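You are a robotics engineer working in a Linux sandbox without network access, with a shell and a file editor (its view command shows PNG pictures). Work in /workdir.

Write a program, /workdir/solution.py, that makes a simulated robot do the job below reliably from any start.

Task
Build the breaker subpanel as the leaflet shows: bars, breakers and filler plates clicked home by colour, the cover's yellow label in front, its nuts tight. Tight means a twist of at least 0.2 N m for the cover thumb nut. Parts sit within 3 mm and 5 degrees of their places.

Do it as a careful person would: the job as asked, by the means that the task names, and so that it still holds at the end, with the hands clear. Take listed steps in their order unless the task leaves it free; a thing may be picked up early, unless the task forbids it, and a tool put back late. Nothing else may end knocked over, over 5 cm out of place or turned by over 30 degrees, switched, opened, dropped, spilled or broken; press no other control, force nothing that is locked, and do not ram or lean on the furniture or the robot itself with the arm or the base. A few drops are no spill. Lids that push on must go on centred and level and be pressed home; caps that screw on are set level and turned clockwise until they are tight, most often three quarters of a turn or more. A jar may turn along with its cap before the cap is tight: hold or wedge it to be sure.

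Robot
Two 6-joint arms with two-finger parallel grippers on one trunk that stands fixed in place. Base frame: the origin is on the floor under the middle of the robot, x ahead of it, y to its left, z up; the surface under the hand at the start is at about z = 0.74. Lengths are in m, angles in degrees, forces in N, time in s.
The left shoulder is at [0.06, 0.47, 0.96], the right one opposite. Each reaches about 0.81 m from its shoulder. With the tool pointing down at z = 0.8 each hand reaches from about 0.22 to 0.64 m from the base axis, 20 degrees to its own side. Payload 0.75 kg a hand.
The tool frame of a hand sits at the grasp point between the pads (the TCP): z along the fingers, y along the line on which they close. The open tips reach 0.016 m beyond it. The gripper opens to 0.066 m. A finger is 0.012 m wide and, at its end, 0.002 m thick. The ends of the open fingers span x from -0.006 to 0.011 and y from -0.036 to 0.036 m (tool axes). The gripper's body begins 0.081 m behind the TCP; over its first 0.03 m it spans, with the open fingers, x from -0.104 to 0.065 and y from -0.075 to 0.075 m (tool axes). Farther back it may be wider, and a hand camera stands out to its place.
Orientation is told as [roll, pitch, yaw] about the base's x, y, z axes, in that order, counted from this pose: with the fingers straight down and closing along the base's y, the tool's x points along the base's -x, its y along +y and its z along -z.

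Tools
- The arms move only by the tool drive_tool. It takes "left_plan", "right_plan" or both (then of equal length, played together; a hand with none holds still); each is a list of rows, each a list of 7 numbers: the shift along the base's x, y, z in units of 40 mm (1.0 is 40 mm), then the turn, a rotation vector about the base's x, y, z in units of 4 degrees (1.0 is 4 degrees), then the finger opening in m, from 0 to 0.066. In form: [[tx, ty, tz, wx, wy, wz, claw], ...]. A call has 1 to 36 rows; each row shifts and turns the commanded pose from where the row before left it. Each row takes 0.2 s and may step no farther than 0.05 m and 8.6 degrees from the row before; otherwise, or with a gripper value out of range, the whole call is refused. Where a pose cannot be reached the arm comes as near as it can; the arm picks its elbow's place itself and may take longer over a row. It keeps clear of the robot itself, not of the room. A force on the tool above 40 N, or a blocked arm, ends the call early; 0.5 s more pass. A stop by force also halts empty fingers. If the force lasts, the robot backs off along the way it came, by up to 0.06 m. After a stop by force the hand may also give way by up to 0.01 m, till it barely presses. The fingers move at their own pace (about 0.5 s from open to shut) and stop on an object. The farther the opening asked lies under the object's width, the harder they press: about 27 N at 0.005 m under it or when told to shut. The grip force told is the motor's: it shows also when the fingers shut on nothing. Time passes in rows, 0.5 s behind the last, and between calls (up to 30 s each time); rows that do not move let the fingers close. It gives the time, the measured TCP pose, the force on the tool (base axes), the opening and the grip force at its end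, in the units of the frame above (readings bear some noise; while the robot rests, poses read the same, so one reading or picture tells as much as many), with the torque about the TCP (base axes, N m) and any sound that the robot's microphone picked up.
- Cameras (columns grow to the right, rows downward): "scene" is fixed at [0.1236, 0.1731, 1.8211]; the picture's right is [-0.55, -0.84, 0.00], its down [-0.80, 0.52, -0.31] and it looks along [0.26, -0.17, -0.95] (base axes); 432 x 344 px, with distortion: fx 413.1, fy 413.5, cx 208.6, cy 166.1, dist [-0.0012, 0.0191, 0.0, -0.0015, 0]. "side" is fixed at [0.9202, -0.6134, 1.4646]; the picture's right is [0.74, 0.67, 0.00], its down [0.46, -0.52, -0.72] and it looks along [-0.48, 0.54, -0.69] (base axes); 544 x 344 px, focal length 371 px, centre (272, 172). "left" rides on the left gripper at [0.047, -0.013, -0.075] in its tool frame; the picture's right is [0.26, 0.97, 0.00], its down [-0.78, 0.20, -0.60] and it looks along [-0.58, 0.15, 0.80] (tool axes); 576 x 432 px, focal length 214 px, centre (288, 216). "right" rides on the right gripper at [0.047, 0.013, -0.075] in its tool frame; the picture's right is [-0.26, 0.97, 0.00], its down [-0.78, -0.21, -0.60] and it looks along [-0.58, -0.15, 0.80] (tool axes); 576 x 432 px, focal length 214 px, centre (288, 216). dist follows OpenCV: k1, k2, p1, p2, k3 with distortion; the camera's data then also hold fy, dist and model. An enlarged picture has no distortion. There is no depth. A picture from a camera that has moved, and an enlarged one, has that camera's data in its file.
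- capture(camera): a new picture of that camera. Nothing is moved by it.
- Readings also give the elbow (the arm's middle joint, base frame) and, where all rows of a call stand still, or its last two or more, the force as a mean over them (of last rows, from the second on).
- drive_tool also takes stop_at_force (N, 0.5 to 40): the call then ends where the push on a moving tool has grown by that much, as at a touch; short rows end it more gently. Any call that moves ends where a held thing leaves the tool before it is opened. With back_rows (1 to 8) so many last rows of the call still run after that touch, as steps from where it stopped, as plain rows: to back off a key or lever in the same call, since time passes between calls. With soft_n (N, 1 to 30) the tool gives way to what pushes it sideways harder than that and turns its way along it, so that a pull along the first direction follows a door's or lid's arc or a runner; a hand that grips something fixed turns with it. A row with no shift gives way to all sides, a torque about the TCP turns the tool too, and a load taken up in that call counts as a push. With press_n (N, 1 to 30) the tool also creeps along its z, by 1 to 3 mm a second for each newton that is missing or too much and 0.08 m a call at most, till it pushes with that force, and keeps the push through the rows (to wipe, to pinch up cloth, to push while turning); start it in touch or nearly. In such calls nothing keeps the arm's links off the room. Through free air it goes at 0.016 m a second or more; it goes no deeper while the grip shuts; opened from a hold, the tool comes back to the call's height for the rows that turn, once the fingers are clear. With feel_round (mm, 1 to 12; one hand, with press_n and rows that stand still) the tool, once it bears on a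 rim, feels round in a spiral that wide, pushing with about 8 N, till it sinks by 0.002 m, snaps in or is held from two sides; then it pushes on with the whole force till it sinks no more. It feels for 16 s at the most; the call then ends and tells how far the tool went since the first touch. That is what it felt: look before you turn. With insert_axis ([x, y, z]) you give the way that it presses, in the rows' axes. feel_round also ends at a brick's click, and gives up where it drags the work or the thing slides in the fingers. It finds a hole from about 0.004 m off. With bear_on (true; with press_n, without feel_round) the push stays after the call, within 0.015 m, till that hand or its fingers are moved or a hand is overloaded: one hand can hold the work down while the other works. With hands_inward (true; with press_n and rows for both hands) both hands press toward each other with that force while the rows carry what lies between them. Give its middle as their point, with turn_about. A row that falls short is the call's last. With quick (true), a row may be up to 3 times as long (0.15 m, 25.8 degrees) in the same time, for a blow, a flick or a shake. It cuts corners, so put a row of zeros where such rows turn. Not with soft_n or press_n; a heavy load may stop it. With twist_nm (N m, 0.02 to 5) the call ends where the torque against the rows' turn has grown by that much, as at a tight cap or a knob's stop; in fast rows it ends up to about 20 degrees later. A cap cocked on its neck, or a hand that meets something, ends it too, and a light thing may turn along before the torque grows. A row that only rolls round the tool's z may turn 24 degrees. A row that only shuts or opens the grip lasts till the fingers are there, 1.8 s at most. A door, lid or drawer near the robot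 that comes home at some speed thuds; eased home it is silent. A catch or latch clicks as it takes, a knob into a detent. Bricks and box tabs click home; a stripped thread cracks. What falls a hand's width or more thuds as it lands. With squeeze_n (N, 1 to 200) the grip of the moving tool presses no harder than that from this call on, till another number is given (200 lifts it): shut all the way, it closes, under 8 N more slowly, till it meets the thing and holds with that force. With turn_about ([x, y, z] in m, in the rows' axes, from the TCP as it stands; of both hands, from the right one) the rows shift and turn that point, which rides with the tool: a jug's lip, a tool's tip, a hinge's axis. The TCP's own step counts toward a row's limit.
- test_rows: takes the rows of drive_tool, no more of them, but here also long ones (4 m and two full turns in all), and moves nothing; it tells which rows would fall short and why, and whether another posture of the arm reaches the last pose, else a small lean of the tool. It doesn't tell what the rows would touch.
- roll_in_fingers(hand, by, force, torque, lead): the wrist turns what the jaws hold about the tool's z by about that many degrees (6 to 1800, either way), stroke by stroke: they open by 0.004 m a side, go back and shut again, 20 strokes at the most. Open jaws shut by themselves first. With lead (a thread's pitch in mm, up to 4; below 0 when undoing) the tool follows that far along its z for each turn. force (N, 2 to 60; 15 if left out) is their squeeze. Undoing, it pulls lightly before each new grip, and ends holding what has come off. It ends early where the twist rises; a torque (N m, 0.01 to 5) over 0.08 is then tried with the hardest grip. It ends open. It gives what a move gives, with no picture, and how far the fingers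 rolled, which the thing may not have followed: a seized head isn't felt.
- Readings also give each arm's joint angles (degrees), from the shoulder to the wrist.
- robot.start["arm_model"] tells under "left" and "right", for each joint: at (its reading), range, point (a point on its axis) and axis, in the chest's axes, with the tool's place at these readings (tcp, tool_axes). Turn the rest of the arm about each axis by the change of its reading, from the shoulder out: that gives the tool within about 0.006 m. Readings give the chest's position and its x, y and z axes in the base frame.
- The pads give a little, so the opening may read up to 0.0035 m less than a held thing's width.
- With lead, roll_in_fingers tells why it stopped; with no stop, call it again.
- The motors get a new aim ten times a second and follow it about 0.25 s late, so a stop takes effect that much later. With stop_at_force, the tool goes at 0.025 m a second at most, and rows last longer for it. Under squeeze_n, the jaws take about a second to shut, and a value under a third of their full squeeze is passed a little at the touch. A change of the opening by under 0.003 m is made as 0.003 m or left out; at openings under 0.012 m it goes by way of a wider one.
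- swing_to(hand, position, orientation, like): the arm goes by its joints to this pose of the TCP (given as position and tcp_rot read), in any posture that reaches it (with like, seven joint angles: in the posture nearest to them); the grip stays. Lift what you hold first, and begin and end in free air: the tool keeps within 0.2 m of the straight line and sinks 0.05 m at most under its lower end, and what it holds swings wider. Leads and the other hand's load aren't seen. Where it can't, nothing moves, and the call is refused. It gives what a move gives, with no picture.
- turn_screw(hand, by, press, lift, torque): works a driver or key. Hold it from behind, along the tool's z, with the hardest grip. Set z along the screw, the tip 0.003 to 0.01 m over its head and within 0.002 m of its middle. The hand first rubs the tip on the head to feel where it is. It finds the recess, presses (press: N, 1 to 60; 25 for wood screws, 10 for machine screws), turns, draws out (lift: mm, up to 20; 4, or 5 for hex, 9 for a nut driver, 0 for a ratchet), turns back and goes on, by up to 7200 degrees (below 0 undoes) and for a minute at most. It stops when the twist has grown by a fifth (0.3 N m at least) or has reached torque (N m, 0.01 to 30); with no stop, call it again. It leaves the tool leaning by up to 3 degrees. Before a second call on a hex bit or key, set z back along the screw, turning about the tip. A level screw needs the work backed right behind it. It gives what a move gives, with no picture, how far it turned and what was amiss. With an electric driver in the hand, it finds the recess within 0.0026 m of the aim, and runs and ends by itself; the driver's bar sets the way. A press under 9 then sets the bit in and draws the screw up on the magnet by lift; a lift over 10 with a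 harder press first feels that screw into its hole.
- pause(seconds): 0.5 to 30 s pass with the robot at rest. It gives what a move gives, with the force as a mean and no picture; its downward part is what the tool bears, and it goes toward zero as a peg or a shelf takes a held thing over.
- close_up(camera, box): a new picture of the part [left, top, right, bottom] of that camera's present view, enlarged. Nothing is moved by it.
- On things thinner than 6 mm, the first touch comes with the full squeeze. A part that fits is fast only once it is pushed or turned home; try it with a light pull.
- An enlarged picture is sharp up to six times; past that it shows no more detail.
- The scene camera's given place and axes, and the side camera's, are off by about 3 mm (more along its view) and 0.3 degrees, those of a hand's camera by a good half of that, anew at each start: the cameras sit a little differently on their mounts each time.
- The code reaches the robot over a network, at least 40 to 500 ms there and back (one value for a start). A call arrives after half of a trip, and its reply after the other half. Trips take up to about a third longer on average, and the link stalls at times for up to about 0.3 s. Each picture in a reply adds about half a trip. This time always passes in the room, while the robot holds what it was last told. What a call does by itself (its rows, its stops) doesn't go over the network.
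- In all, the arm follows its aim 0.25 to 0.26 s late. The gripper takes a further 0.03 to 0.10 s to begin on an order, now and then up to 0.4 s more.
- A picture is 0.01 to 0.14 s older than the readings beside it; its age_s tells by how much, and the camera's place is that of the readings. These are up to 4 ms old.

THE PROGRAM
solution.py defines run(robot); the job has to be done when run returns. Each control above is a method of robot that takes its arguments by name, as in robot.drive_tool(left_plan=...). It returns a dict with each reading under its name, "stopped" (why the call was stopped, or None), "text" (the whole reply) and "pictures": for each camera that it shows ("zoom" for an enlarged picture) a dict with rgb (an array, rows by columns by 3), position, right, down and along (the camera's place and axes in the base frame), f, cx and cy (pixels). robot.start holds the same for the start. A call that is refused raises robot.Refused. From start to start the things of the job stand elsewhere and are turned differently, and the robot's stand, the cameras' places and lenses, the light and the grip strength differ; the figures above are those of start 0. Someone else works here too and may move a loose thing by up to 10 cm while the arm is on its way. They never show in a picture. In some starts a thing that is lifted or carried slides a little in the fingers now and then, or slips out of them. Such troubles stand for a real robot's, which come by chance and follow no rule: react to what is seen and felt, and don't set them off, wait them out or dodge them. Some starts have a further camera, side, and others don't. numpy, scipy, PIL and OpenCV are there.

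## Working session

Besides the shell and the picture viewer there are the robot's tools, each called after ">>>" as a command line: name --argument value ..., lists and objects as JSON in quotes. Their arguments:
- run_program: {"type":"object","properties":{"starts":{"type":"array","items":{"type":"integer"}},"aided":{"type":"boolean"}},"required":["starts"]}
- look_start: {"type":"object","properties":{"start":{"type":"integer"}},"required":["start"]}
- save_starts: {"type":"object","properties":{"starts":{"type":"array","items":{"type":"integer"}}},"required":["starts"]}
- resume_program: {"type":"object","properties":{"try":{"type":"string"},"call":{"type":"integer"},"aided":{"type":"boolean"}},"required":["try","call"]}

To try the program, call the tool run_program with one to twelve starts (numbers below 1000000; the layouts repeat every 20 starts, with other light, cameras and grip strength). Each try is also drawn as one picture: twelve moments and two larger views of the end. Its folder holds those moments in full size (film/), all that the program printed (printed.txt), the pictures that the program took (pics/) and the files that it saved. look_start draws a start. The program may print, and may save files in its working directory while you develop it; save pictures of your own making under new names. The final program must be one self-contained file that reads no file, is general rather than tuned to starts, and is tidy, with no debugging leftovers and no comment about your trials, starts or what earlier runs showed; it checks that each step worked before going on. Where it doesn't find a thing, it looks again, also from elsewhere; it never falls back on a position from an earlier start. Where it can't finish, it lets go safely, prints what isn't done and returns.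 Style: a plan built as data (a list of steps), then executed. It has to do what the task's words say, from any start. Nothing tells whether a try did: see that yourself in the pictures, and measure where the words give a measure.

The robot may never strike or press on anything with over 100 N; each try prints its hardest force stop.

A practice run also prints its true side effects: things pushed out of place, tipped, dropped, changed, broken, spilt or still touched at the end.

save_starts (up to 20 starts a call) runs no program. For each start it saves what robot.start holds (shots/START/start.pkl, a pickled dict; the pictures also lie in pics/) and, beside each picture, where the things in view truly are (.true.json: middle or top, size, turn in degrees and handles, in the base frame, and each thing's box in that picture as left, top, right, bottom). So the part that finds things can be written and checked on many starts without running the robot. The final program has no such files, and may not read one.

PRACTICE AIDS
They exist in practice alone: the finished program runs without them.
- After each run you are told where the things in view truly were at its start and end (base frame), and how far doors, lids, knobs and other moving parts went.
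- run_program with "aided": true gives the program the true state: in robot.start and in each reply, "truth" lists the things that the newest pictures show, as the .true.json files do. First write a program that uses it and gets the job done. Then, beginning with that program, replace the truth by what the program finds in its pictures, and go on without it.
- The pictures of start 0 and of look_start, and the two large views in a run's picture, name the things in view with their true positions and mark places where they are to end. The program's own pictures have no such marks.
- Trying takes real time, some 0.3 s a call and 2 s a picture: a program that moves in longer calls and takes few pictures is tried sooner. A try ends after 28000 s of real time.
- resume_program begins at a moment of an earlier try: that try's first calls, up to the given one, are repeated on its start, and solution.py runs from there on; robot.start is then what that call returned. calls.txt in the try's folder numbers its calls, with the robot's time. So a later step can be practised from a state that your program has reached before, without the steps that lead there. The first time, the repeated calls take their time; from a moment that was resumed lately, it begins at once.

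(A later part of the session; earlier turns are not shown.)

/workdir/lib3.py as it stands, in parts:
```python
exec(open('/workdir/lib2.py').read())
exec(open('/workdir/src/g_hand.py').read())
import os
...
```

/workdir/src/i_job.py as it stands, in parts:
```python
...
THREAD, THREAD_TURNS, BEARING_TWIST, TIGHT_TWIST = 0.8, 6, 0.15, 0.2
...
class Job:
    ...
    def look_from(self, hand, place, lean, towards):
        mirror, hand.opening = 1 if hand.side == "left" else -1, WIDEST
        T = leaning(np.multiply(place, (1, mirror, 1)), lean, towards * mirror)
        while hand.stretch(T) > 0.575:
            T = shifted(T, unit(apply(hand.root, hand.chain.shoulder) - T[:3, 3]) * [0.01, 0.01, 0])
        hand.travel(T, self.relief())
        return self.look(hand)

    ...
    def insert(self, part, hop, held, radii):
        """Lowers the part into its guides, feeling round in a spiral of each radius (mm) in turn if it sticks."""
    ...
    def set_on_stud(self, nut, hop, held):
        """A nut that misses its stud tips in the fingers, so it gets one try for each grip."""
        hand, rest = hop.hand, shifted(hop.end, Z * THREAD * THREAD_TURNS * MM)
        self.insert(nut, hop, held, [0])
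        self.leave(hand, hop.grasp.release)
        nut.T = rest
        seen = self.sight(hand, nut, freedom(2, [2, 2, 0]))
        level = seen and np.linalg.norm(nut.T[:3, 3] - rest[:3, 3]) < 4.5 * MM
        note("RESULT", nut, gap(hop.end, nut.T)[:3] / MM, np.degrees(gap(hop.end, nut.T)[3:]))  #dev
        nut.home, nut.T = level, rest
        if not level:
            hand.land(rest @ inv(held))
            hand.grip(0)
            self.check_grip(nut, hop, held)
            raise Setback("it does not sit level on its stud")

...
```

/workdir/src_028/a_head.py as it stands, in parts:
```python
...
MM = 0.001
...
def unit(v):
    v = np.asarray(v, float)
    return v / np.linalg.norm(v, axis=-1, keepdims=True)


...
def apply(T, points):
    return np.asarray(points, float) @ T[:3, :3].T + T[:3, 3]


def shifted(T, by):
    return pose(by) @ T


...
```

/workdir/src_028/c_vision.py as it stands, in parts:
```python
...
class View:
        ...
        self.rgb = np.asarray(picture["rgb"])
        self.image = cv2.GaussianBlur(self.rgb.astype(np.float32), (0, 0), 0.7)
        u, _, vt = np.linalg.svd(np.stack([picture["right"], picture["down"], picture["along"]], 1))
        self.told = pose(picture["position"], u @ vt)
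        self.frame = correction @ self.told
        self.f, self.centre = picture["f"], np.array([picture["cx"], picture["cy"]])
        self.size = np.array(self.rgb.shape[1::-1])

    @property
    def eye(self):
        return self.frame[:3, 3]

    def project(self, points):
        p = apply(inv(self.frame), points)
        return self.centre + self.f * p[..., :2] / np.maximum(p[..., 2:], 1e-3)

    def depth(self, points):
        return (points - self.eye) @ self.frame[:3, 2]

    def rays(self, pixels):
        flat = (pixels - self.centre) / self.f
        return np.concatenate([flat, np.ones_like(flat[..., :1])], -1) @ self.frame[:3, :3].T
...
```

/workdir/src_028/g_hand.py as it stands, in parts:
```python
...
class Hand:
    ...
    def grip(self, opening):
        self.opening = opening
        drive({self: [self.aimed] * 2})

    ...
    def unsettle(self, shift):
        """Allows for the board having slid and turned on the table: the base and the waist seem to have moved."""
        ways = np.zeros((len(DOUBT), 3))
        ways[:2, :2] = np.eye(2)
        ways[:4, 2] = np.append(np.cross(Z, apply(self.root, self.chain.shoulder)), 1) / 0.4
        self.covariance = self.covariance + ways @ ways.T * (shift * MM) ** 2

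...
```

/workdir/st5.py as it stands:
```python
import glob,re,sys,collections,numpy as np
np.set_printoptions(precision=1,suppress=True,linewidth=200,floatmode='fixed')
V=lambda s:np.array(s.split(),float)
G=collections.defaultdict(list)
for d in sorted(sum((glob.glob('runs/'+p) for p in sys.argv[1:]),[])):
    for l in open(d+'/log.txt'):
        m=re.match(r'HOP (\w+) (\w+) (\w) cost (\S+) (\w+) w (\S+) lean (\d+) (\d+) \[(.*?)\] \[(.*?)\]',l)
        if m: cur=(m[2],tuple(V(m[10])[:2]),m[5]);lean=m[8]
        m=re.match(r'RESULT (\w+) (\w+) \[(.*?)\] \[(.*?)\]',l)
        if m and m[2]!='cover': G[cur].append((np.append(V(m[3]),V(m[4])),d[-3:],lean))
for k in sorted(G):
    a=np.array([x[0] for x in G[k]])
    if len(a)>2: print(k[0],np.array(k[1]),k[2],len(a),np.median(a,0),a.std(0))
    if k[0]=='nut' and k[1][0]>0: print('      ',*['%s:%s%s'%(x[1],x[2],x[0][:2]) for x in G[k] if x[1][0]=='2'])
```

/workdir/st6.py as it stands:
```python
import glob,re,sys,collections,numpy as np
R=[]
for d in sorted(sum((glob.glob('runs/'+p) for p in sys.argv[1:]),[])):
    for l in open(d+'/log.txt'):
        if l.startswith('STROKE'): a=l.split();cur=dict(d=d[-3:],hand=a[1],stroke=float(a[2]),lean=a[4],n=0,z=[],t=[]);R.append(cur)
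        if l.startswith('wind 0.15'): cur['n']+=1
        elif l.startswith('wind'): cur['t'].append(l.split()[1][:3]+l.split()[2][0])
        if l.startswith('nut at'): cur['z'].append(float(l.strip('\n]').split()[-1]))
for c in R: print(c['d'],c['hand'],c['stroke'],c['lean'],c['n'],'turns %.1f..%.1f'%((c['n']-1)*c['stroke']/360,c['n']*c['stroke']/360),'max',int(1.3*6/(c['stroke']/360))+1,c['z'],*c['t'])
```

View /workdir/v/m.png

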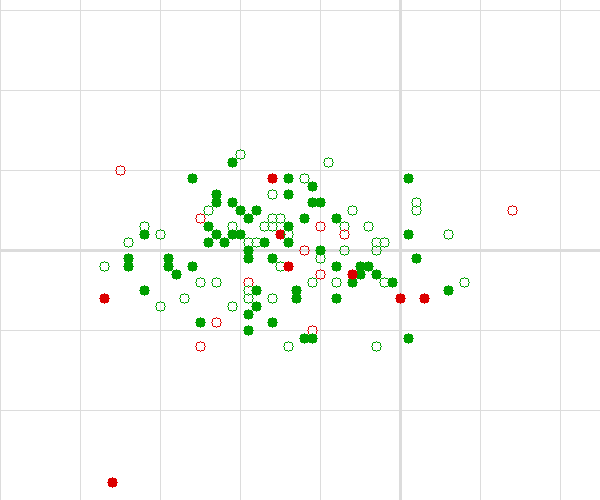

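```bash
cd /workdir; cat lg.sh; for s in 223 238; do echo == $s; ./lg.sh "028_start$s" "do not get to it" 14 2; done 2>&1 | cut -c1-170; echo == 236; ./lg.sh 028_start236 "not take the twist" 22 22 | cut -c1-170
```

```text
#!/bin/bash
# lg.sh RUN pattern before after [nth]
f=$(ls -d runs/$1)/log.txt
grep -v "look share\|short\|^press [0-9]* .*\]  *$" $f | sed 's/the commanded pose.*//; s/array//g; s/heard.stopped//; s/  */ /g' > /tmp/lg.txt
n=$(grep -n "$2" /tmp/lg.txt | sed -n "${5:-1}p" | cut -d: -f1)
sed -n "$((n>$3?n-$3:1)),$((n+$4))p" /tmp/lg.txt | cut -c1-${W:-190}
== 223
land [0.1 0.7 0.0]
lowered [-0.1 0.2 5.7] [-0.1 -0.2 -0.2]
 [pic 100 t 1960]
sight silver nut share 0.76 n 23 like 0.77 [-0.0 0.3 0.8] [-0.0 -0.4 -0.0]
RESULT silver nut [-0.0 0.3 5.6] [-0.0 -0.4 -0.0]

STROKE left 105.0 lean 35
 [pic 101 t 1965]
sight silver nut share 0.81 n 26 like 0.75 [0.1 0.0 0.7] [ 0.0 -0.0 -0.0]
nut at [0.1 0.0 5.5]
land [ 0.3 -0.4 2.2]
land [-2.5 1.3 -3.6]
land [ 4.5 -2.8 11.6]
land [-1.5 2.8 -4.6]
PRINT silver nut: the fingers do not get to it
follow 0.81 [0.9 0.1 0.0] [ 0.0 -0.0 0.4]
stock: searched [] found [] have 20
== 238
land [-0.7 0.1 0.6]
lowered [0.0 0.1 4.6] [-0.1 -0.3 0.1]
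 [pic 88 t 1591]
sight silver nut share 0.73 n 22 like 0.61 [-0.3 0.0 0.1] [ 0.0 -0.0 -0.0]
RESULT silver nut [-0.3 0.0 4.9] [ 0.0 -0.0 -0.0]

STROKE right 150.0 lean 10
 [pic 89 t 1597]
sight silver nut share 0.68 n 16 like 0.73 [-0.1 -0.2 0.3] [ 0.0 -0.0 0.0]
nut at [-0.1 -0.2 5.1]
land [-0.9 -0.7 -3.8]
land [0.7 0.9 4.6]
land [-1.7 -1.0 -3.9]
land [ 1.4 -0.1 3.5]
PRINT silver nut: the fingers do not get to it
follow 0.73 [-0.0 -0.0 0.0] [-0.0 -0.0 -0.0]
stock: searched [] found [] have 20
== 236
wind 0.15 True [-0.3 -3.3 2.4] w 24.3 0.1 1779.0
wind 0.15 True [-0.2 -2.8 2.5] w 24.6 0.12 1792.8
wind 0.15 True [-0.0 -2.8 2.5] w 24.8 0.1 1806.7
wind 0.15 True [-0.2 -2.9 2.2] w 24.3 0.11 1820.2
wind 0.15 True [-0.0 -3.3 2.4] w 24.3 0.08 1834.7
wind 0.15 True [-0.2 -3.2 2.4] w 24.6 0.09 1847.6
wind 0.15 True [-0.1 -2.7 2.4] w 24.8 0.11 1861.5
wind 0.15 True [ 0.2 -2.8 2.0] w 24.3 0.1 1874.3
wind 0.15 True [-0.3 -3.1 2.1] w 24.3 0.12 1888.1
wind 0.15 True [-0.3 -2.5 2.3] w 24.6 0.1 1901.0
 None stopped in row 7 (left hand): the torque grew by the amount asked; 
wind 0.15 False [1.8 0.2 2.3] w 24.3 -0.01 1911.0
 [pic 88 t 1916]
sight silver nut share 0.66 n 19 like 0.77 [-0.2 -0.0 -0.1] [-0.0 -0.0 -0.0]
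nut at [-0.2 -0.0 -0.0]
land [-0.1 -0.2 0.7]
wind 0.6000000000000001 True [-0.5 -1.2 0.3] w 24.2 0.2 1922.9
wind 0.6000000000000001 True [-0.2 -1.6 1.0] w 24.3 0.22 1930.7
wind 0.6000000000000001 True [-0.5 -1.2 1.1] w 24.3 0.2 1938.3
wind 0.2 True [-0.5 -1.1 1.1] w 24.3 0.17 1946.7
wind 0.2 True [-0.1 -1.9 1.6] w 24.3 0.13 1955.4
wind 0.2 True [-0.5 -1.6 1.6] w 24.3 0.13 1964.1
PRINT silver nut: it does not take the twist
follow 0.77 [-1.2 1.5 0.0] [-0.0 -0.0 0.4]
stock: searched [] found [] have 20
[stock 4 t 1976]

STROKE left 150.0 lean 20
 [pic 89 t 1985]
 [pic 90 t 1989]
 [pic 91 t 1995]
 [pic 92 t 1999]
sight silver nut share 0.64 n 20 like 0.76 [ 1.6 -1.3 0.1] [ 0.0 0.0 -0.0]
nut at [ 1.6 -1.3 0.1]
land [ 0.1 0.5 -0.9]
 None stopped in row 2 (left hand): the torque grew by the amount asked; 
wind 0.15 False [ 2.3 1.0 -1.2] w 25.0 -0.26 2003.4
 [pic 93 t 2010]
sight silver nut share 0.69 n 19 like 0.77 [-0.2 -0.1 0.0] [ 0.0 -0.0 -0.0]
nut at [-0.2 -0.1 0.1]
land [ 0.6 -0.5 1.5]
wind 0.6000000000000001 True [-0.3 -0.9 0.4] w 24.6 0.1 2016.4
wind 0.6000000000000001 True [-0.0 -1.1 1.1] w 24.6 0.13 2024.9
wind 0.6000000000000001 True [-0.1 -1.3 0.6] w 24.6 0.14 2032.5
 None stopped in row 3 (left hand): the torque grew by the amount asked; 
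```

```bash
cd /workdir; export W=150; echo == 239; ./lg.sh 028_start239 "not click home" 32 12; echo == 237;  ./lg.sh 028_start237 "have missed" 8 12; echo == 231; ./lg.sh 028_start231 "cover: it has" 10 12
```

```text
== 239
 snap None []
press 15 [-0.2 0.3 -1.4] [-0.4 0.4 0.2] F [-3.0 5.1 15.8] snap 
 [pic 22 t 327]
sight yellow main share 0.72 n 108 like 0.92 [-0.5 0.5 0.4] [0.6 0.3 0.3]
RESULT yellow main [-0.5 0.5 0.4] [0.6 0.3 0.3]

HOP red breaker U cost 37 left w 13.4 lean 55 55 [-154.1 305.1 0.0] [43.0 26.2 12.0] t 326.8
 [pic 23 t 342]
sight red breaker share 0.72 n 119 like 0.88 [ 0.1 0.7 -0.7] [-0.0 0.0 -0.3]
land [-0.9 -0.8 -0.9]
gripped 13.6 expected 13.4
 [pic 24 t 354]
in hand share 0.69 0.69 n 124 [ 0.8 0.1 -0.3] [ 0.9 -0.3 -0.8] at [46.2 23.0 73.5] tilt 1 w 13.3
land [-1.3 0.5 -5.1]
land [-3.0 -3.9 2.7]
land [ 0.2 -3.3 5.9]
land [-1.5 -3.2 0.1]
lowered [ 1.8 -6.2 12.2] [-0.9 -1.1 -0.5]
wiggled [ 2.0 -6.8 11.2]
 [pic 25 t 379]
in hand share 0.31 0.62 n 120 [-5.6 0.1 0.2] [ 0.3 3.9 -15.5] at [ 51.3 22.2 103.3] tilt 1 w 12.2
land [0.5 0.2 1.5]
lowered [ 2.5 -1.4 6.1] [-0.9 -0.6 -0.2]
 [pic 26 t 401]
in hand share 0.57 0.60 n 103 [ 6.5 -0.8 -0.2] [-1.1 -5.0 2.4] at [48.2 24.0 76.4] tilt 5 w 12.2
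land [ 0.2 -0.9 -0.0]
lowered [ 0.0 -0.1 0.7] [-0.4 -0.2 -0.1]
 [pic 27 t 429]
in hand share 0.36 0.61 n 100 [ 1.1 -8.1 -0.4] [ -6.4 -1.1 -14.0] at [-141.4 -124.3 56.8] tilt 7 w 12.2
set [ 2.0 2.3 -0.4]
 [pic 28 t 436]
sight red breaker share 0.58 n 97 like 0.87 [ 3.4 1.2 -0.4] [ 0.2 -0.1 -0.1]
PRINT red breaker: it does not click home
follow 0.79 [-0.8 0.9 0.0] [-0.0 0.0 0.2]
stock: searched [] found [] have 20
[stock 1 t 445]

HOP red breaker U cost 33 left w 13.4 lean 50 50 [-141.5 -118.8 -0.4] [43.0 26.2 12.0] t 445.3
 [pic 29 t 464]
sight red breaker share 0.71 n 117 like 0.88 [ 0.6 -1.6 -1.0] [-0.0 0.0 -0.0]
land [2.2 1.0 2.0]
land [ 0.9 -0.4 2.0]
land [-0.0 1.0 1.1]
gripped 13.6 expected 13.4
 [pic 30 t 481]
== 237
sight red breaker share 0.80 n 105 like 0.91 [0.1 0.4 1.0] [ 0.5 -0.5 0.2]
RESULT red breaker [0.1 0.4 1.0] [ 0.5 -0.5 0.2]

HOP blue breaker U cost 16 left w 12 lean 35 35 [ 69.8 184.9 0.0] [-43.0 26.2 12.0] t 631.4
 [pic 42 t 638]
sight blue breaker share 0.81 n 140 like 0.88 [ 0.3 -0.2 -0.7] [-0.0 0.1 -0.4]
land [-0.7 0.8 -1.3]
gripped 24.1 expected 12
PRINT blue breaker: the fingers have missed it
follow 0.78 [ 0.4 0.2 -0.0] [ 0.0 -0.0 0.2]
stock: searched [('breaker', 'blue')] found [('blue breaker', 'U', ([ 70.5, 184.1, 34.1]))] have 20
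[stock 1 t 654]

HOP blue breaker U cost 16 left w 12 lean 30 30 [ 70.5 184.1 0.0] [-43.0 26.2 12.0] t 653.6
 [pic 43 t 673]
sight blue breaker share 0.82 n 144 like 0.87 [ 0.1 0.0 -0.7] [-0.0 0.1 -0.2]
land [ 0.1 -0.5 -0.3]
gripped 12.3 expected 12
 [pic 44 t 685]
in hand share 0.57 0.57 n 75 [-0.6 0.2 1.0] [0.6 0.2 0.0] at [-44.3 22.3 73.9] tilt 1 w 12.3
land [-0.5 0.2 -4.4]
== 231
 [pic 57 t 905]
sight steel cover share 0.77 n 336 like 0.84 [-1.2 -0.5 -0.1] [0.2 0.0 0.4]
 [pic 58 t 913]
sight steel cover share 0.67 n 260 like 0.83 [-0.1 -0.5 0.4] [-0.1 -0.3 -0.1]
 [pic 59 t 922]
sight steel cover share 0.78 n 288 like 0.81 [-0.3 0.4 0.6] [-0.4 0.1 -0.1]
land [-0.5 -1.0 -0.1]
land [0.6 0.2 0.2]
 None stopped in row 9 (right hand): the held thing left the tool; 
carried [([-6.0, -0.4, -3.8]), ([-0.3, 0.6, 3.5])] [12.200000000000001, 0.0]
PRINT steel cover: it has slipped out
follow 0.31 [-0.2 0.2 0.0] [ 0.0 -0.0 -0.0]
follow 0.31 [-0.2 0.2 0.0] [ 0.0 -0.0 -0.0]
 accept steel cover T 1.27 [-8.5 0.3 81.4] tilt 0
stock: searched [('cover', 'steel')] found [('steel cover', 'T', ([-8.5, 0.3, 81.4]))] have 20
[stock 1 t 948]
 [pic 60 t 1003]
sight steel cover share 0.84 n 304 like 0.86 [ 0.7 -0.0 -2.3] [-0.4 0.0 -0.1]
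 [pic 61 t 1012]
sight steel cover share 0.75 n 269 like 0.87 [ 0.3 -0.3 -0.4] [ 0.4 -0.0 0.1]
land [-0.4 0.6 1.3]
land [ 0.7 -0.7 0.2]
carried [([ 0.0, 0.8, -0.5]), ([ 0.1, -0.6, -0.6])] [11.6, 11.6]
```

```bash
cd /workdir; python3 st1.py '028*' | tail -30; python3 st5.py '028*' | tail -20; python3 st6.py '028*' | tail -50 | cut -c1-160
```

```text
    028_start225 right 25.4 lean 35 -89.0 134.0 | l[ 1.5  1.6 10.9]  it does not go in0
    028_start225 left 25.4 lean 40 89.0 134.0 | l[ 3.2 -1.6 10.2]  it does not stand as it was put0
    028_start225 left 25.4 lean 40 89.0 134.0 | l[ 1.7 -1.  12. ]  it does not go in0
    028_start225 left 25.4 lean 35 89.0 134.0 | l[ 2.3 -0.6 10.6]  it does not go in0
    028_start225 left 25.4 lean 30 89.0 134.0 | l[ 1.8 -1.8 12.3]  it does not go in0
    028_start225 left 25.4 lean 45 89.0 134.0 | l[ 2.6 -0.9 10.2]  it does not go in0
    028_start231 right 25.4 lean 35 89.0 -134.0 | l[ 1.2  1.2 11.5]  it does not go in0
    028_start231 right 25.4 lean 40 89.0 -134.0 | l[ 2.6  0.6 11.5]  it does not go in0
    028_start231 right 25.4 lean 35 89.0 -134.0 | l[ 2.1  1.5 12.1]  it does not go in0
    028_start231 right 25.4 lean 30 89.0 -134.0 | l[ 2.3  1.1 12.3]  it does not go in0
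    028_start231 left 25.4 lean 30 89.0 134.0 | l[ 2.2 -1.1 11.6]  it does not go in0
    028_start231 left 25.4 lean 35 89.0 134.0 | l[ 2.3 -1.  11. ]  it does not go in0
    028_start231 left 25.4 lean 40 89.0 134.0 | l[ 1.9 -0.6 10.8]  it does not go in0
    028_start231 left 25.4 lean 30 89.0 134.0 | l[ 2.5 -0.7 11.9]  it does not go in0
    028_start233 right 25.4 lean 50 -89.0 134.0 | l[ 0.9  1.2 11.1]  it does not go in0
    028_start233 right 25.4 lean 30 89.0 -134.0 | l[ 2.7  1.3 10.7]  it does not go in0
    028_start233 right 25.4 lean 35 89.0 -134.0 | l[ 1.3  0.5 10.5]  it does not go in0
    028_start233 left 25.4 lean 35 89.0 134.0 | l[ 2.5 -1.8 11.3]  it does not go in0
    028_start235 right 25.4 lean 10 -89.0 -134.0 | l[ 1.9  1.2 11.2]  it does not go in0
    028_start235 right 25.4 lean 45 89.0 -134.0 | l[ 2.4  0.8 11.6]  it does not go in0
    028_start235 right 25.4 lean 50 89.0 -134.0 | l[ 1.6  1.5 12. ]  it does not go in0
    028_start235 right 25.4 lean 45 89.0 -134.0 | l[ 1.7  0.7 11.7]  it does not go in0
    028_start235 right 25.4 lean 55 89.0 -134.0 | l[ 2.2  0.5 11.6]  it does not go in0
    028_start235 right 25.4 lean 40 89.0 -134.0 | l[ 2.   1.5 11.5]  it does not go in0
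    028_start235 right 25.4 lean 50 89.0 -134.0 | l[ 1.8  0.4 10.9]  it does not go in0
    028_start236 right 25.4 lean 20 89.0 -134.0 | l[ 2.4  0.9 11.3]  it does not go in0
    028_start236 right 25.4 lean 30 89.0 -134.0 | l[ 2.6  1.1 11.4]  it does not go in0
    028_start238 right 25.4 lean 10 89.0 -134.0 | l[ 1.7  1.3 10.5]  it does not go in0
    028_start239 left 25.4 lean 45 89.0 134.0 | l[ 1.8 -0.3 11.6]  it does not go in0
filler 24 first lowered z pct [-0.2  0.2  0.6  0.9  1.6  1.9] x [-0.7  0.2  0.6] y [-0.3  0.4  0.9] snap [(15, 10), (18, 8), (21, 4), (12, 2)]
breaker [-43.0 -26.2] left 4 [ 0.1  0.7 -0.1  0.6 -0.1 -0.1] [0.1 0.4 0.3 0.4 0.0 0.3]
breaker [-43.0 -26.2] right 8 [ 0.1 -0.7  0.3 -0.5 -0.2 -0.1] [0.2 1.0 0.6 1.0 0.3 0.5]
breaker [-43.0   0.0] left 10 [-0.2  0.3  0.2  0.4  0.1  0.2] [0.2 0.4 0.4 0.4 0.1 0.3]
breaker [-43.0  26.2] left 12 [-0.2  0.1  0.3  0.1  0.1  0.0] [0.2 0.5 0.2 0.6 0.2 0.4]
breaker [-43.0  52.4] left 12 [ 0.1  0.3  0.2  0.2 -0.3  0.2] [0.3 0.5 0.3 0.5 0.2 0.4]
breaker [-43.0  78.7] left 12 [ 0.5  0.1  0.1  0.0 -0.6  0.4] [0.4 0.5 0.4 0.4 0.4 0.3]
breaker [ 43.0 -52.4] right 11 [ 0.0  0.1  0.6  0.2 -0.2 -0.1] [0.6 0.7 0.5 0.6 0.3 0.7]
breaker [ 43.0 -26.2] left 3 [-0.2 -0.1  0.5 -0.1  0.2  0.3] [0.1 0.1 0.2 0.1 0.2 0.2]
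breaker [ 43.0 -26.2] right 9 [-0.1 -0.5  0.3 -0.3  0.0 -0.8] [0.4 0.7 0.4 0.6 0.1 0.5]
breaker [43.0  0.0] left 5 [ 0.1  0.1  0.1  0.0 -0.1  0.8] [0.4 0.2 0.6 0.2 0.2 0.6]
breaker [43.0  0.0] right 7 [ 0.0  0.0  0.3 -0.1  0.0 -0.7] [0.3 0.6 0.3 0.6 0.3 0.7]
breaker [43.0 26.2] left 11 [-0.1 -0.1  0.2  0.0 -0.1  0.4] [0.4 0.6 0.5 0.4 0.3 1.1]
main [43.0 65.5] left 12 [-0.1  0.3  0.5  0.4 -0.1  0.3] [0.3 0.4 0.3 0.3 0.3 0.4]
nut [ -89.0 -134.0] right 12 [0.0 0.4 5.3 0.0 0.0 0.0] [0.3 0.4 0.2 0.1 0.1 0.0]
nut [-89.0 134.0] left 7 [ 0.3  0.1  5.3 -0.1 -0.1  0.0] [0.2 0.5 0.2 0.1 0.1 0.0]
nut [-89.0 134.0] right 5 [-0.1 -0.2  5.5  0.2  0.0  0.0] [0.2 0.4 0.3 0.2 0.1 0.0]
nut [  89.0 -134.0] right 12 [ 0.1 -0.2  5.4  0.0 -0.3  0.0] [0.3 0.3 0.2 0.1 0.2 0.0]
       220:30[-0.3 -0.1] 221:45[ 0.1 -0.1] 223:30[ 0.1 -0.4] 224:20[-0.0 -1.0] 225:30[-0.2 -0.2] 231:45[ 0.1 -0.4] 233:40[ 0.2 -0.2] 235:45[0.7 0.1] 236:35[-0.1 -0.4] 237:20[-0.2 -0.1] 238:20[-0.3  0.0] 239:45[ 0.1 -0.3]
nut [ 89.0 134.0] left 12 [ 0.0  0.3  5.4 -0.2 -0.2  0.0] [0.2 0.5 0.2 0.2 0.2 0.0]
       220:30[0.1 0.4] 221:35[-0.0  0.5] 223:30[-0.0  0.3] 224:20[-0.6 -1.2] 225:50[-0.1  0.4] 231:35[-0.0  0.4] 233:30[-0.1  0.3] 235:20[0.1 0.1] 236:20[-0.1 -1.0] 237:30[-0.0 -0.1] 238:30[-0.2  0.4] 239:45[0.1 0.0]
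220 left 247.5 0 9 turns 5.5..6.2 max 12 [5.2, 0.2] 0.6T 0.6T 0.6T 0.2F
220 right 142.5 30 16 turns 5.9..6.3 max 20 [5.0, -0.3] 0.6T 0.6T 0.6T 0.2F
220 left 135.0 35 16 turns 5.6..6.0 max 21 [5.1, -0.1] 0.6T 0.6T 0.6T 0.2F
221 right 240.0 0 10 turns 6.0..6.7 max 12 [5.2, 0.0] 0.6T 0.6T 0.6T 0.2F
221 left 240.0 0 9 turns 5.3..6.0 max 12 [5.2, 0.3] 0.6T 0.6T 0.6T 0.2F
221 right 67.5 45 33 turns 6.0..6.2 max 42 [5.0, -0.4] 0.6T 0.6T 0.6T 0.2F
221 left 75.0 45 30 turns 6.0..6.2 max 38 [5.0, -0.2] 0.6T 0.6T 0.6T 0.2F
223 right 247.5 0 10 turns 6.2..6.9 max 12 [5.2, 0.2] 0.6T 0.6T 0.6T 0.2F
223 left 247.5 0 9 turns 5.5..6.2 max 12 [5.1, 0.4] 0.6T 0.6T 0.6T 0.2F
223 right 90.0 35 25 turns 6.0..6.2 max 32 [5.2, -0.3] 0.6T 0.6T 0.6T 0.2F
223 left 105.0 35 0 turns -0.3..0.0 max 27 [5.5]
223 left 105.0 35 21 turns 5.8..6.1 max 27 [4.9, -0.1] 0.6T 0.6T 0.6T 0.2F
224 right 247.5 0 9 turns 5.5..6.2 max 12 [5.3, 0.1] 0.6T 0.6T 0.6T 0.2F
224 left 247.5 0 9 turns 5.5..6.2 max 12 [4.3, 0.0] 0.6T 0.6T 0.6T 0.2F
224 right 150.0 10 15 turns 5.8..6.2 max 19 [4.6, -0.8] 0.6T 0.6T 0.6T 0.2F
224 left 120.0 40 19 turns 6.0..6.3 max 24 [4.3, -0.9] 0.6T 0.6T 0.6T 0.2F
225 right 247.5 0 9 turns 5.5..6.2 max 12 [5.5, 0.4] 0.6T 0.6T 0.6T 0.2F
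225 left 247.5 0 10 turns 6.2..6.9 max 12 [5.3, 0.1] 0.6T 0.6T 0.6T 0.2F
225 right 112.5 30 20 turns 5.9..6.2 max 25 [5.0, -0.3] 0.6T 0.6T 0.6T 0.2F
225 left 82.5 40 26 turns 5.7..6.0 max 35 [5.2, -0.2] 0.6T 0.6T 0.6T 0.2F
231 right 247.5 0 10 turns 6.2..6.9 max 12 [5.3, 0.3] 0.6T 0.6T 0.6T 0.2F
231 left 247.5 0 9 turns 5.5..6.2 max 12 [5.1, 0.5] 0.6T 0.6T 0.6T 0.2F
231 right 97.5 40 23 turns 6.0..6.2 max 29 [5.3, -0.2] 0.6T 0.6T 0.6T 0.2F
231 left 105.0 40 21 turns 5.8..6.1 max 27 [5.5, -0.2] 0.6T 0.6T 0.6T 0.2F
233 right 247.5 0 9 turns 5.5..6.2 max 12 [5.1, 0.3] 0.6T 0.6T 0.6T 0.2F
233 left 247.5 0 9 turns 5.5..6.2 max 12 [5.0, 0.4] 0.6T 0.6T 0.6T 0.2F
233 right 97.5 40 23 turns 6.0..6.2 max 29 [5.2, -0.4] 0.6T 0.6T 0.6T 0.2F
233 left 90.0 40 25 turns 6.0..6.2 max 32 [5.4, -0.1] 0.6T 0.6T 0.6T 0.2F
235 right 157.5 10 14 turns 5.7..6.1 max 18 [5.2, 0.0] 0.6T 0.6T 0.6T 0.2F
235 left 240.0 0 10 turns 6.0..6.7 max 12 [5.0, 0.0] 0.6T 0.6T 0.6T 0.2F
235 right 45.0 45 49 turns 6.0..6.1 max 63 [5.0, -0.6] 0.6T 0.6T 0.6T 0.2F
235 left 142.5 35 16 turns 5.9..6.3 max 20 [5.0, -0.4] 0.6T 0.6T 0.6T 0.2F
236 right 247.5 0 9 turns 5.5..6.2 max 12 [5.1, 0.4] 0.6T 0.6T 0.6T 0.2F
236 left 240.0 0 10 turns 6.0..6.7 max 12 [5.0, 0.3] 0.6T 0.6T 0.6T 0.2F
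236 right 127.5 30 19 turns 6.4..6.7 max 23 [5.1, -0.4] 0.6T 0.6T 0.6T 0.2T 0.2T 0.2F
236 left 142.5 20 16 turns 5.9..6.3 max 20 [5.0, -0.0] 0.6T 0.6T 0.6T 0.2T 0.2T 0.2T
236 left 150.0 20 1 turns 0.0..0.4 max 19 [0.1, 0.1] 0.6T 0.6T 0.6T 0.2F
237 right 247.5 0 9 turns 5.5..6.2 max 12 [5.5, 0.2] 0.6T 0.6T 0.6T 0.2F
237 left 247.5 0 9 turns 5.5..6.2 max 12 [5.2, 0.5] 0.6T 0.6T 0.6T 0.2F
237 right 150.0 20 15 turns 5.8..6.2 max 19 [5.0, -0.2] 0.6T 0.6T 0.6T 0.2F
237 left 120.0 40 19 turns 6.0..6.3 max 24 [5.2, -0.3] 0.6T 0.6T 0.6T 0.2F
238 right 247.5 0 9 turns 5.5..6.2 max 12 [5.2, 0.2] 0.6T 0.6T 0.6T 0.2F
238 left 247.5 0 9 turns 5.5..6.2 max 12 [4.8, 0.4] 0.6T 0.6T 0.6T 0.2F
238 right 150.0 10 0 turns -0.4..0.0 max 19 [5.1]
238 right 150.0 10 15 turns 5.8..6.2 max 19 [5.1, 0.0] 0.6T 0.6T 0.6T 0.2F
238 left 120.0 40 19 turns 6.0..6.3 max 24 [5.0, -0.5] 0.6T 0.6T 0.6T 0.2F
239 right 247.5 0 9 turns 5.5..6.2 max 12 [5.3, 0.3] 0.6T 0.6T 0.6T 0.2F
239 left 247.5 0 9 turns 5.5..6.2 max 12 [5.0, 0.5] 0.6T 0.6T 0.6T 0.2F
239 right 60.0 45 37 turns 6.0..6.2 max 47 [5.0, -0.5] 0.6T 0.6T 0.6T 0.2F
239 left 67.5 45 33 turns 6.0..6.2 max 42 [6.2, 0.0] 0.6T 0.6T 0.6T 0.2F
```

```bash
cd /workdir; python3 - <<'E'
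p='src/i_job.py';s=open(p).read()
old='''        """A nut that misses its stud tips in the fingers, so it gets one try for each grip."""
        hand, rest = hop.hand, shifted(hop.end, Z * THREAD * THREAD_TURNS * MM)
        self.insert(nut, hop, held, [0])
'''
new='''        """Aims the nut a little short, as a stretched arm gives way outward at the touch.

        A nut that misses its stud tips in the fingers, so it gets one try for each grip."""
        hand, rest = hop.hand, shifted(hop.end, Z * THREAD * THREAD_TURNS * MM)
        inward = (hand.shoulder - rest[:3, 3]) * [1, 1, 0]
        short = unit(inward) * np.interp(np.linalg.norm(inward), (0.5, 0.62), (1.0, 2.2)) * MM
        self.insert(nut, hop._replace(end=shifted(hop.end, short)), held, [0])
'''
assert old in s; s=s.replace(old,new)
s=s.replace("unit(apply(hand.root, hand.chain.shoulder) - T[:3, 3])","unit(hand.shoulder - T[:3, 3])")
open(p,'w').write(s)
p='src/g_hand.py';s=open(p).read()
old='''    @property
    def joints(self):'''
new='''    @property
    def shoulder(self):
        return apply(self.root, self.chain.shoulder)

    @property
    def joints(self):'''
assert old in s; s=s.replace(old,new)
s=s.replace("np.cross(Z, apply(self.root, self.chain.shoulder))","np.cross(Z, self.shoulder)")
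open(p,'w').write(s)
E
grep -n "chain.shoulder" src/*.py | cut -c1-170; python3 build.py final; cat src/a_head.py src/b_solids.py src/c_vision.py src/d_chain.py | grep -v "#dev$"
```

```text
src/g_hand.py:95:        return apply(self.root, self.chain.shoulder)
src/i_job.py:87:            place = hand.chain.shoulder + turn(Z, outward) @ X * 0.24 + Z * 0.06
1975 lines
"""Builds the breaker subpanel: bars, main breaker, two rows of breakers, cover, nuts and filler plates.

The arms' own readings are off by millimetres and degrees, so every fine move is steered by the hand's camera:
solid models of the box and of the parts are fitted to the edges in its pictures.
"""
from collections import Counter, namedtuple
from contextlib import suppress
from copy import copy
from functools import cache
from itertools import product

import cv2
import numpy as np
from scipy.optimize import linear_sum_assignment
from scipy.spatial.transform import Rotation

MM = 0.001
X, Y, Z = np.eye(3)


# ---------------------------------------------------------------- poses

def unit(v):
    v = np.asarray(v, float)
    return v / np.linalg.norm(v, axis=-1, keepdims=True)


def turn(axis, degrees):
    return Rotation.from_rotvec(unit(axis) * np.radians(degrees)).as_matrix()


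def pose(place=(0, 0, 0), axes=np.eye(3)):
    T = np.eye(4)
    T[:3, :3], T[:3, 3] = axes, place
    return T


def inv(T):
    return pose(-T[:3, :3].T @ T[:3, 3], T[:3, :3].T)


def apply(T, points):
    return np.asarray(points, float) @ T[:3, :3].T + T[:3, 3]


def shifted(T, by):
    return pose(by) @ T


def rotvec(R):
    return Rotation.from_matrix(R[:3, :3]).as_rotvec()


def nudged(T, twist, about=None):
    """T shifted by twist[:3] and turned by the rotation vector twist[3:] about a point (its origin if none)."""
    about = T[:3, 3] if about is None else about
    R = Rotation.from_rotvec(twist[3:]).as_matrix()
    return pose(about + twist[:3] - R @ about, R) @ T


def gap(A, B):
    """The twist that takes pose A to pose B."""
    return np.concatenate([B[:3, 3] - A[:3, 3], rotvec(B[:3, :3] @ A[:3, :3].T)])


def between(A, B, share):
    return nudged(A, gap(A, B) * share)


def degrees_apart(a, b):
    return np.degrees(np.arccos(np.clip(unit(a) @ unit(b), -1, 1)))


def heading(v):
    return np.degrees(np.arctan2(v[1], v[0]))


def wrapped(angle, period=360):
    return (angle + period / 2) % period - period / 2


# ---------------------------------------------------------------- solid models

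SIDES = 16


class Solid:
    """A convex body between two polygons with as many corners (in mm). Smooth ones have no creases at their sides."""

    def __init__(self, low, high, colour, smooth=False, trusted=True):
        n = len(low)
        self.corners = np.vstack([low, high]) * MM
        faces = [list(range(n)), list(range(n, 2 * n))] + [[i, (i + 1) % n, n + (i + 1) % n, n + i] for i in range(n)]
        planes = []
        for face in faces:
            ring = self.corners[face]
            normal = unit(np.cross(ring - ring.mean(0), np.roll(ring, -1, 0) - ring.mean(0)).sum(0))
            normal *= np.sign(normal @ (ring.mean(0) - self.corners.mean(0)))
            planes.append([*normal, (ring @ normal).max()])
        self.planes = np.array(planes)
        self.edges = np.array([e for i in range(n) for e in (
            (i, (i + 1) % n, 0, 2 + i, 0), (n + i, n + (i + 1) % n, 1, 2 + i, 0),
            (i, n + i, 2 + (i - 1) % n, 2 + i, int(smooth)))])
        self.colour, self.trusted = np.array(colour, float), trusted

    def holds(self, points, margin=0.0):
        return (points @ self.planes[:, :3].T - self.planes[:, 3] < margin).all(-1)

    def moved(self, T):
        twin = copy(self)
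        normals = self.planes[:, :3] @ T[:3, :3].T
        twin.corners = apply(T, self.corners)
        twin.planes = np.column_stack([normals, self.planes[:, 3] + normals @ T[:3, 3]])
        return twin


def prism(outline, axis, span, colour, **kind):
    """An outline in the two other axes, drawn out along the given axis."""
    return Solid(*[np.insert(np.array(outline, float), axis, end, axis=1) for end in span], colour, **kind)


def block(xs, ys, zs, colour, **kind):
    return prism([(xs[0], ys[0]), (xs[1], ys[0]), (xs[1], ys[1]), (xs[0], ys[1])], 2, zs, colour, **kind)


def disc(middle, radius, zs, colour, axis=2, sides=SIDES, **kind):
    a = np.arange(sides) * 2 * np.pi / sides
    radius = radius * 2 / (1 + np.cos(np.pi / sides))
    return prism(np.stack([np.cos(a), np.sin(a)], 1) * radius + middle, axis, zs, colour, smooth=True, **kind)


def around(middle, size):
    return middle - size / 2, middle + size / 2


def cast(eye, rays, solids):
    """For rays from one eye: depth, colour and normal of the first of the (solid, pose) pairs that each one meets."""
    depth = np.full(len(rays), np.inf)
    colour, normal = np.zeros((len(rays), 3)), np.zeros((len(rays), 3))
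    ahead = unit(rays)
    for solid, T in solids:
        corners = apply(T, solid.corners) - eye
        middle = corners.mean(0)
        size = ((corners - middle) ** 2).sum(1).max()
        near = np.flatnonzero(middle @ middle - np.maximum(ahead @ middle, 0) ** 2 <= size)
        if not len(near):
            continue
        normals = solid.planes[:, :3] @ T[:3, :3].T
        rate = rays[near] @ normals.T
        rate[np.abs(rate) < 1e-12] = 1e-12
        t = (solid.planes[:, 3] + normals @ (T[:3, 3] - eye)) / rate
        entries = np.where(rate < 0, t, -np.inf)
        entry = entries.max(1)
        hit = (entry <= np.where(rate > 0, t, np.inf).min(1)) & (entry > 0) & (entry < depth[near])
        which = near[hit]
        depth[which], colour[which], normal[which] = entry[hit], solid.colour, normals[entries[hit].argmax(1)]
    return depth, colour, normal


def placed(solids, T):
    return [(solid, T) for solid in solids]


# ---------------------------------------------------------------- fitting models to pictures

class View:
    """A picture with its camera: `frame` has the picture's right, down and along as its axes."""

    def __init__(self, picture, correction=np.eye(4)):
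        self.rgb = np.asarray(picture["rgb"])
        self.image = cv2.GaussianBlur(self.rgb.astype(np.float32), (0, 0), 0.7)
        u, _, vt = np.linalg.svd(np.stack([picture["right"], picture["down"], picture["along"]], 1))
        self.told = pose(picture["position"], u @ vt)
        self.frame = correction @ self.told
        self.f, self.centre = picture["f"], np.array([picture["cx"], picture["cy"]])
        self.size = np.array(self.rgb.shape[1::-1])

    @property
    def eye(self):
        return self.frame[:3, 3]

    def project(self, points):
        p = apply(inv(self.frame), points)
        return self.centre + self.f * p[..., :2] / np.maximum(p[..., 2:], 1e-3)

    def depth(self, points):
        return (points - self.eye) @ self.frame[:3, 2]

    def rays(self, pixels):
        flat = (pixels - self.centre) / self.f
        return np.concatenate([flat, np.ones_like(flat[..., :1])], -1) @ self.frame[:3, :3].T

    def shows(self, pixels, margin=0):
        return ((pixels > margin) & (pixels < self.size - margin)).all(-1)

    def colours(self, pixels):
        at = (np.atleast_2d(pixels) - 0.5).astype(np.float32)
        at = at.reshape(len(at), -1, 2)
        seen = cv2.remap(self.image, at[..., 0], at[..., 1], cv2.INTER_LINEAR, borderMode=cv2.BORDER_REPLICATE)
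        return seen.reshape(*np.shape(pixels)[:-1], 3)


def expected_colours(view, pixels, solids):
    """What the models should look like at these pixels, and how deep they lie there."""
    depth, colour, normal = cast(view.eye, view.rays(pixels), solids)
    colour = colour * (0.6 + 0.4 * np.clip(normal[:, 2:], 0, 1) ** 2)
    colour[~np.isfinite(depth)] = WOOD
    return depth, colour


class Outline:
    """Points along those edges of a body that a view should show, each with the colour step across it."""

    def __init__(self, view, solids, T, others=(), spacing=6.0):
        self.view = view
        eye = apply(inv(T), view.eye)
        ends = []
        for solid in solids:
            front = solid.planes[:, :3] @ eye > solid.planes[:, 3]
            a, b, smooth = front[solid.edges[:, 2]], front[solid.edges[:, 3]], solid.edges[:, 4] > 0
            ends.append(solid.corners[solid.edges[np.where(smooth, a ^ b, a | b) & solid.trusted, :2]])
        ends = np.vstack(ends)
        nearest = np.maximum(view.depth(apply(T, ends)).min(1), 0.06)
        length = np.linalg.norm(ends[:, 1] - ends[:, 0], axis=1) * view.f / nearest
        counts = np.where(length > 2, np.maximum(length // spacing, 1), 0).astype(int)
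        edge = np.repeat(np.arange(len(ends)), counts)
        share = (np.arange(len(edge)) - np.repeat(np.cumsum(counts) - counts, counts) + 0.5) / counts[edge]
        way = ends[edge, 1] - ends[edge, 0]
        local = ends[edge, 0] + way * share[:, None]
        points = apply(T, local)
        pixels, depth = view.project(points), view.depth(points)
        tangent = view.project(apply(T, local + unit(way) * 1e-4)) - pixels
        keep = view.shows(pixels, 3) & (depth > 0.02) & (np.linalg.norm(tangent, axis=1) * depth / view.f > 2e-5)
        pixels, depth, tangent = pixels[keep], depth[keep], unit(tangent[keep])
        normal = tangent @ [[0, 1], [-1, 0]]
        probes = pixels + np.array([-0.8, -0.02, 0.02, 0.8])[:, None, None] * normal
        deep, colour = expected_colours(view, probes.reshape(-1, 2), placed(solids, T) + list(others))
        deep, colour = deep.reshape(4, -1), colour.reshape(4, -1, 3)
        step = colour[3] - colour[0]
        contrast = np.linalg.norm(step, axis=1) / (np.linalg.norm(colour[0] + colour[3], axis=1) / 2 + 40)
        good = (deep[1:3].min(0) > depth - 0.3 * MM) & (deep[[0, 3]].min(0) > depth - 8 * MM) & (contrast > 0.12)
        good &= np.abs(colour[1] - colour[2]).sum(1) > 1
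        self.local, self.pixels, self.normal, self.tangent = local[keep][good], pixels[good], normal[good], tangent[good]
        self.step, self.contrast = unit(step[good]), np.minimum(contrast[good], 0.7)

    def __len__(self):
        return len(self.pixels)

    def search(self, reach):
        """Looks across each point, up to `reach` pixels either way, for colour steps of the expected kind."""
        self.reach = reach = int(np.ceil(reach)) + 1
        offsets = np.arange(-reach - 1, reach + 2)
        line = self.pixels[:, None] + offsets[:, None] * self.normal[:, None]
        profile = sum(self.view.colours(line + k * self.tangent[:, None]) for k in (-1.5, 0, 1.5)) / 3
        rise = profile[:, 2:] - profile[:, :-2]
        along = np.einsum("nsc,nc->ns", rise, self.step)
        likeness = np.clip(along / (np.linalg.norm(rise, axis=2) + 1e-6), 0, 1) ** 2
        level = np.linalg.norm(profile[:, 1:-1], axis=2) + 40
        self.score = np.tanh(np.maximum(along / level - 0.015, 0) / (0.35 * self.contrast[:, None])) * likeness
        self.score *= self.view.shows(line[:, 1:-1], 1)
        a, b, c = along[:, :-2], along[:, 1:-1], along[:, 2:]
        strength = np.where((b > a) & (b >= c), self.score[:, 1:-1], 0)
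        where = offsets[2:-2] + np.clip(0.5 * (a - c) / np.minimum(a - 2 * b + c, -1e-6), -0.5, 0.5)
        best = np.argsort(-strength, 1)[:, :4]
        self.found, self.strength = np.take_along_axis(where, best, 1), np.take_along_axis(strength, best, 1)

    def across(self, points):
        return ((self.view.project(points) - self.pixels) * self.normal).sum(-1)

    def support(self, poses, blur):
        """How well the found steps bear out each of these poses of the body."""
        score = cv2.GaussianBlur(self.score.astype(np.float32), (2 * int(2 * blur) + 1, 1), blur)
        points = np.einsum("kij,nj->kni", poses[:, :3, :3], self.local) + poses[:, None, :3, 3]
        index = np.rint(self.across(points)).astype(int) + self.reach
        inside = (index >= 0) & (index < score.shape[1])
        return (score[np.arange(len(self)), np.where(inside, index, 0)] * inside) @ self.contrast

    def match(self, points, width):
        """For each point: how far its likeliest step lies off (pixels), and the weight that this deserves."""
        off = self.found - self.across(points)[:, None]
        belief = self.strength * np.exp(-0.5 * (off / width) ** 2)
        total = belief.sum(1)
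        return (belief * off).sum(1) / (total + 1e-9), total / (total + 0.25) * self.contrast / 0.7

    def slopes(self, points, about):
        """How each point moves across its edge with a twist of the body about a point."""
        view = self.view
        p = apply(inv(view.frame), points)
        grad = np.column_stack([self.normal, -(self.normal * p[:, :2]).sum(1) / p[:, 2]]) * view.f / p[:, 2:]
        grad = grad @ view.frame[:3, :3].T
        return np.hstack([grad, np.cross(points - about, grad)])


# The outcome of a fit: the pose, the share of the outline and the count of its points that were found, the covariance.
Fit = namedtuple("Fit", "T share count covariance", defaults=(0.0, 0, np.eye(6)))


def freedom(shift, degrees, axes=np.eye(3)):
    """Twists (as columns) by which a pose may be off: shifts in mm along, and turns about, the given axes."""
    spread = np.concatenate([np.broadcast_to(shift, 3) * MM, np.radians(np.broadcast_to(degrees, 3))])
    return np.kron(np.eye(2), axes[:3, :3]) * np.maximum(spread, 1e-7)


def fit(views, solids, T, free, others=(), about=None, spacing=6.0, draws=1500):
    """Fits the pose T of a body to the views. `free` tells how far it may be off (one standard deviation)."""
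    about = T[:3, 3] if about is None else about
    state, covariance = np.zeros(6), np.eye(6)
    rng = np.random.default_rng(0)
    result = Fit(T)
    for stage in range(3):
        now = nudged(T, free @ state, about)
        outlines = [o for o in (Outline(v, solids, now, others, spacing) for v in views) if len(o)]
        if sum(map(len, outlines)) < 10:
            return result
        widths = (1.6, 1.2, 0.9, 0.7, 0.7)
        if stage == 0:
            spread = max(np.percentile(np.linalg.norm(o.slopes(apply(now, o.local), about) @ free, axis=1), 90)
                         for o in outlines)
            for o in outlines:
                o.search(np.clip(2.5 * spread, 5, 60))
            scale = 1.0
            while scale * spread > 2.0:
                trials = state + scale * np.vstack([np.zeros(6), rng.normal(size=(draws, 6))])
                twists = trials @ free.T
                R = Rotation.from_rotvec(twists[:, 3:]).as_matrix()
                poses = np.tile(np.eye(4), (len(trials), 1, 1))
                poses[:, :3, :3] = R @ T[:3, :3]
                poses[:, :3, 3] = R @ (T[:3, 3] - about) + about + twists[:, :3]
                blur = max(1.0, 0.2 * scale * spread)
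                merit = sum(o.support(poses, blur) for o in outlines) * np.exp(-0.004 * (trials ** 2).sum(1))
                state, scale = trials[merit.argmax()], scale * 0.4
            widths = (3.0, 2.4, 1.8, 1.4, 1.0)
        else:
            for o in outlines:
                o.search(6 if stage == 1 else 3)
            widths = (2.4,) * (stage == 1) * 2 + widths
        for width in widths:
            now = nudged(T, free @ state, about)
            H, g, found = np.eye(6), -state, 0.0
            for o in outlines:
                points = apply(now, o.local)
                off, weight = o.match(points, width)
                J = o.slopes(points, about) @ free
                found += weight.sum()
                weight = weight / (4 * width ** 2)
                H, g = H + J.T @ (J * weight[:, None]), g + J.T @ (weight * off)
            covariance = np.linalg.inv(H)
            state = state + covariance @ g
        whole = sum(o.contrast.sum() / 0.7 for o in outlines)
        result = Fit(nudged(T, free @ state, about), found / (0.8 * whole), found, free @ covariance @ free.T)
    return result


# ---------------------------------------------------------------- the arms' kinematics

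DOWN = np.diag([-1.0, 1.0, -1.0])
HAND_AXES = np.array([[0.0, 0, 1], [0, 1, 0], [-1, 0, 0]])


def spin(axis, angle):
    c, s = np.cos(angle), np.sin(angle)
    i, j = (axis + 1) % 3, (axis + 2) % 3
    R = np.eye(3)
    R[i, i], R[i, j], R[j, i], R[j, j] = c, -s, s, c
    return R


class Chain:
    """Waist, shoulder, elbow, forearm roll, wrist pitch and tool roll, in radians and alike for both arms."""

    def __init__(self, start, side):
        model = start["arm_model"][side]
        points = np.array(model["point"])
        mirror = np.sign(model["axis"][0][2])
        self.signs = np.array([mirror, 1, 1, mirror, 1, mirror])
        self.shoulder = points[1] + np.array(start["chest position"])
        upper = points[3] - points[1]
        self.upper, self.fore = np.linalg.norm(upper), np.linalg.norm(points[5] - points[3])
        self.hand = np.linalg.norm(np.array(model["tcp"]) - points[5])
        self.kink = np.arctan2(np.hypot(*upper[:2]), upper[2]) - np.radians(model["at"][1])
        self.limits = np.sort(np.radians(np.delete(model["range"], 2, 0)) * self.signs[:, None])

    def angles(self, told):
        return np.radians(np.delete(told, 2)) * self.signs

    def links(self, q):
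        """The tool's pose, and each joint's axis with a point on it."""
        waist = spin(2, q[0])
        elbow = self.shoulder + waist @ spin(1, q[1] + self.kink) @ Z * self.upper
        fore = waist @ spin(1, q[1] + q[2] - np.pi / 2)
        wrist = elbow + fore[:, 0] * self.fore
        hand = fore @ spin(0, q[3]) @ spin(1, q[4])
        tool = pose(wrist + hand[:, 0] * self.hand, hand @ spin(0, q[5]) @ HAND_AXES)
        axes = np.array([Z, waist[:, 1], waist[:, 1], fore[:, 0], hand[:, 1], hand[:, 0]])
        return tool, axes, np.array([self.shoulder, self.shoulder, elbow, wrist, wrist, wrist])

    def forward(self, q):
        return self.links(q)[0]

    def jacobian(self, q, point=None):
        tool, axes, points = self.links(q)
        return np.hstack([np.cross(axes, (tool[:3, 3] if point is None else point) - points), axes]).T

    def stretch(self, T):
        return np.linalg.norm(T[:3, 3] - T[:3, 2] * self.hand - self.shoulder)

    def inverse(self, T):
        """The joint angles for a tool pose, with the elbow up and the wrist bent down. Too far: the arm is straight."""
        w = T[:3, 3] - T[:3, 2] * self.hand - self.shoulder
        a, b, c = self.upper, self.fore, np.linalg.norm(w)
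        bend = np.arccos(np.clip((c * c - a * a - b * b) / (2 * a * b), -1, 1))
        lean = np.arctan2(np.hypot(w[0], w[1]), w[2]) - np.arctan2(b * np.sin(bend), a + b * np.cos(bend))
        waist = np.arctan2(w[1], w[0])
        M = (spin(2, waist) @ spin(1, lean + bend - np.pi / 2)).T @ T[:3, :3] @ HAND_AXES.T
        return np.array([waist, lean - self.kink, bend + self.kink, np.arctan2(M[1, 0], -M[2, 0]),
                         np.arccos(np.clip(M[0, 0], -1, 1)), np.arctan2(M[0, 1], M[0, 2])])
```

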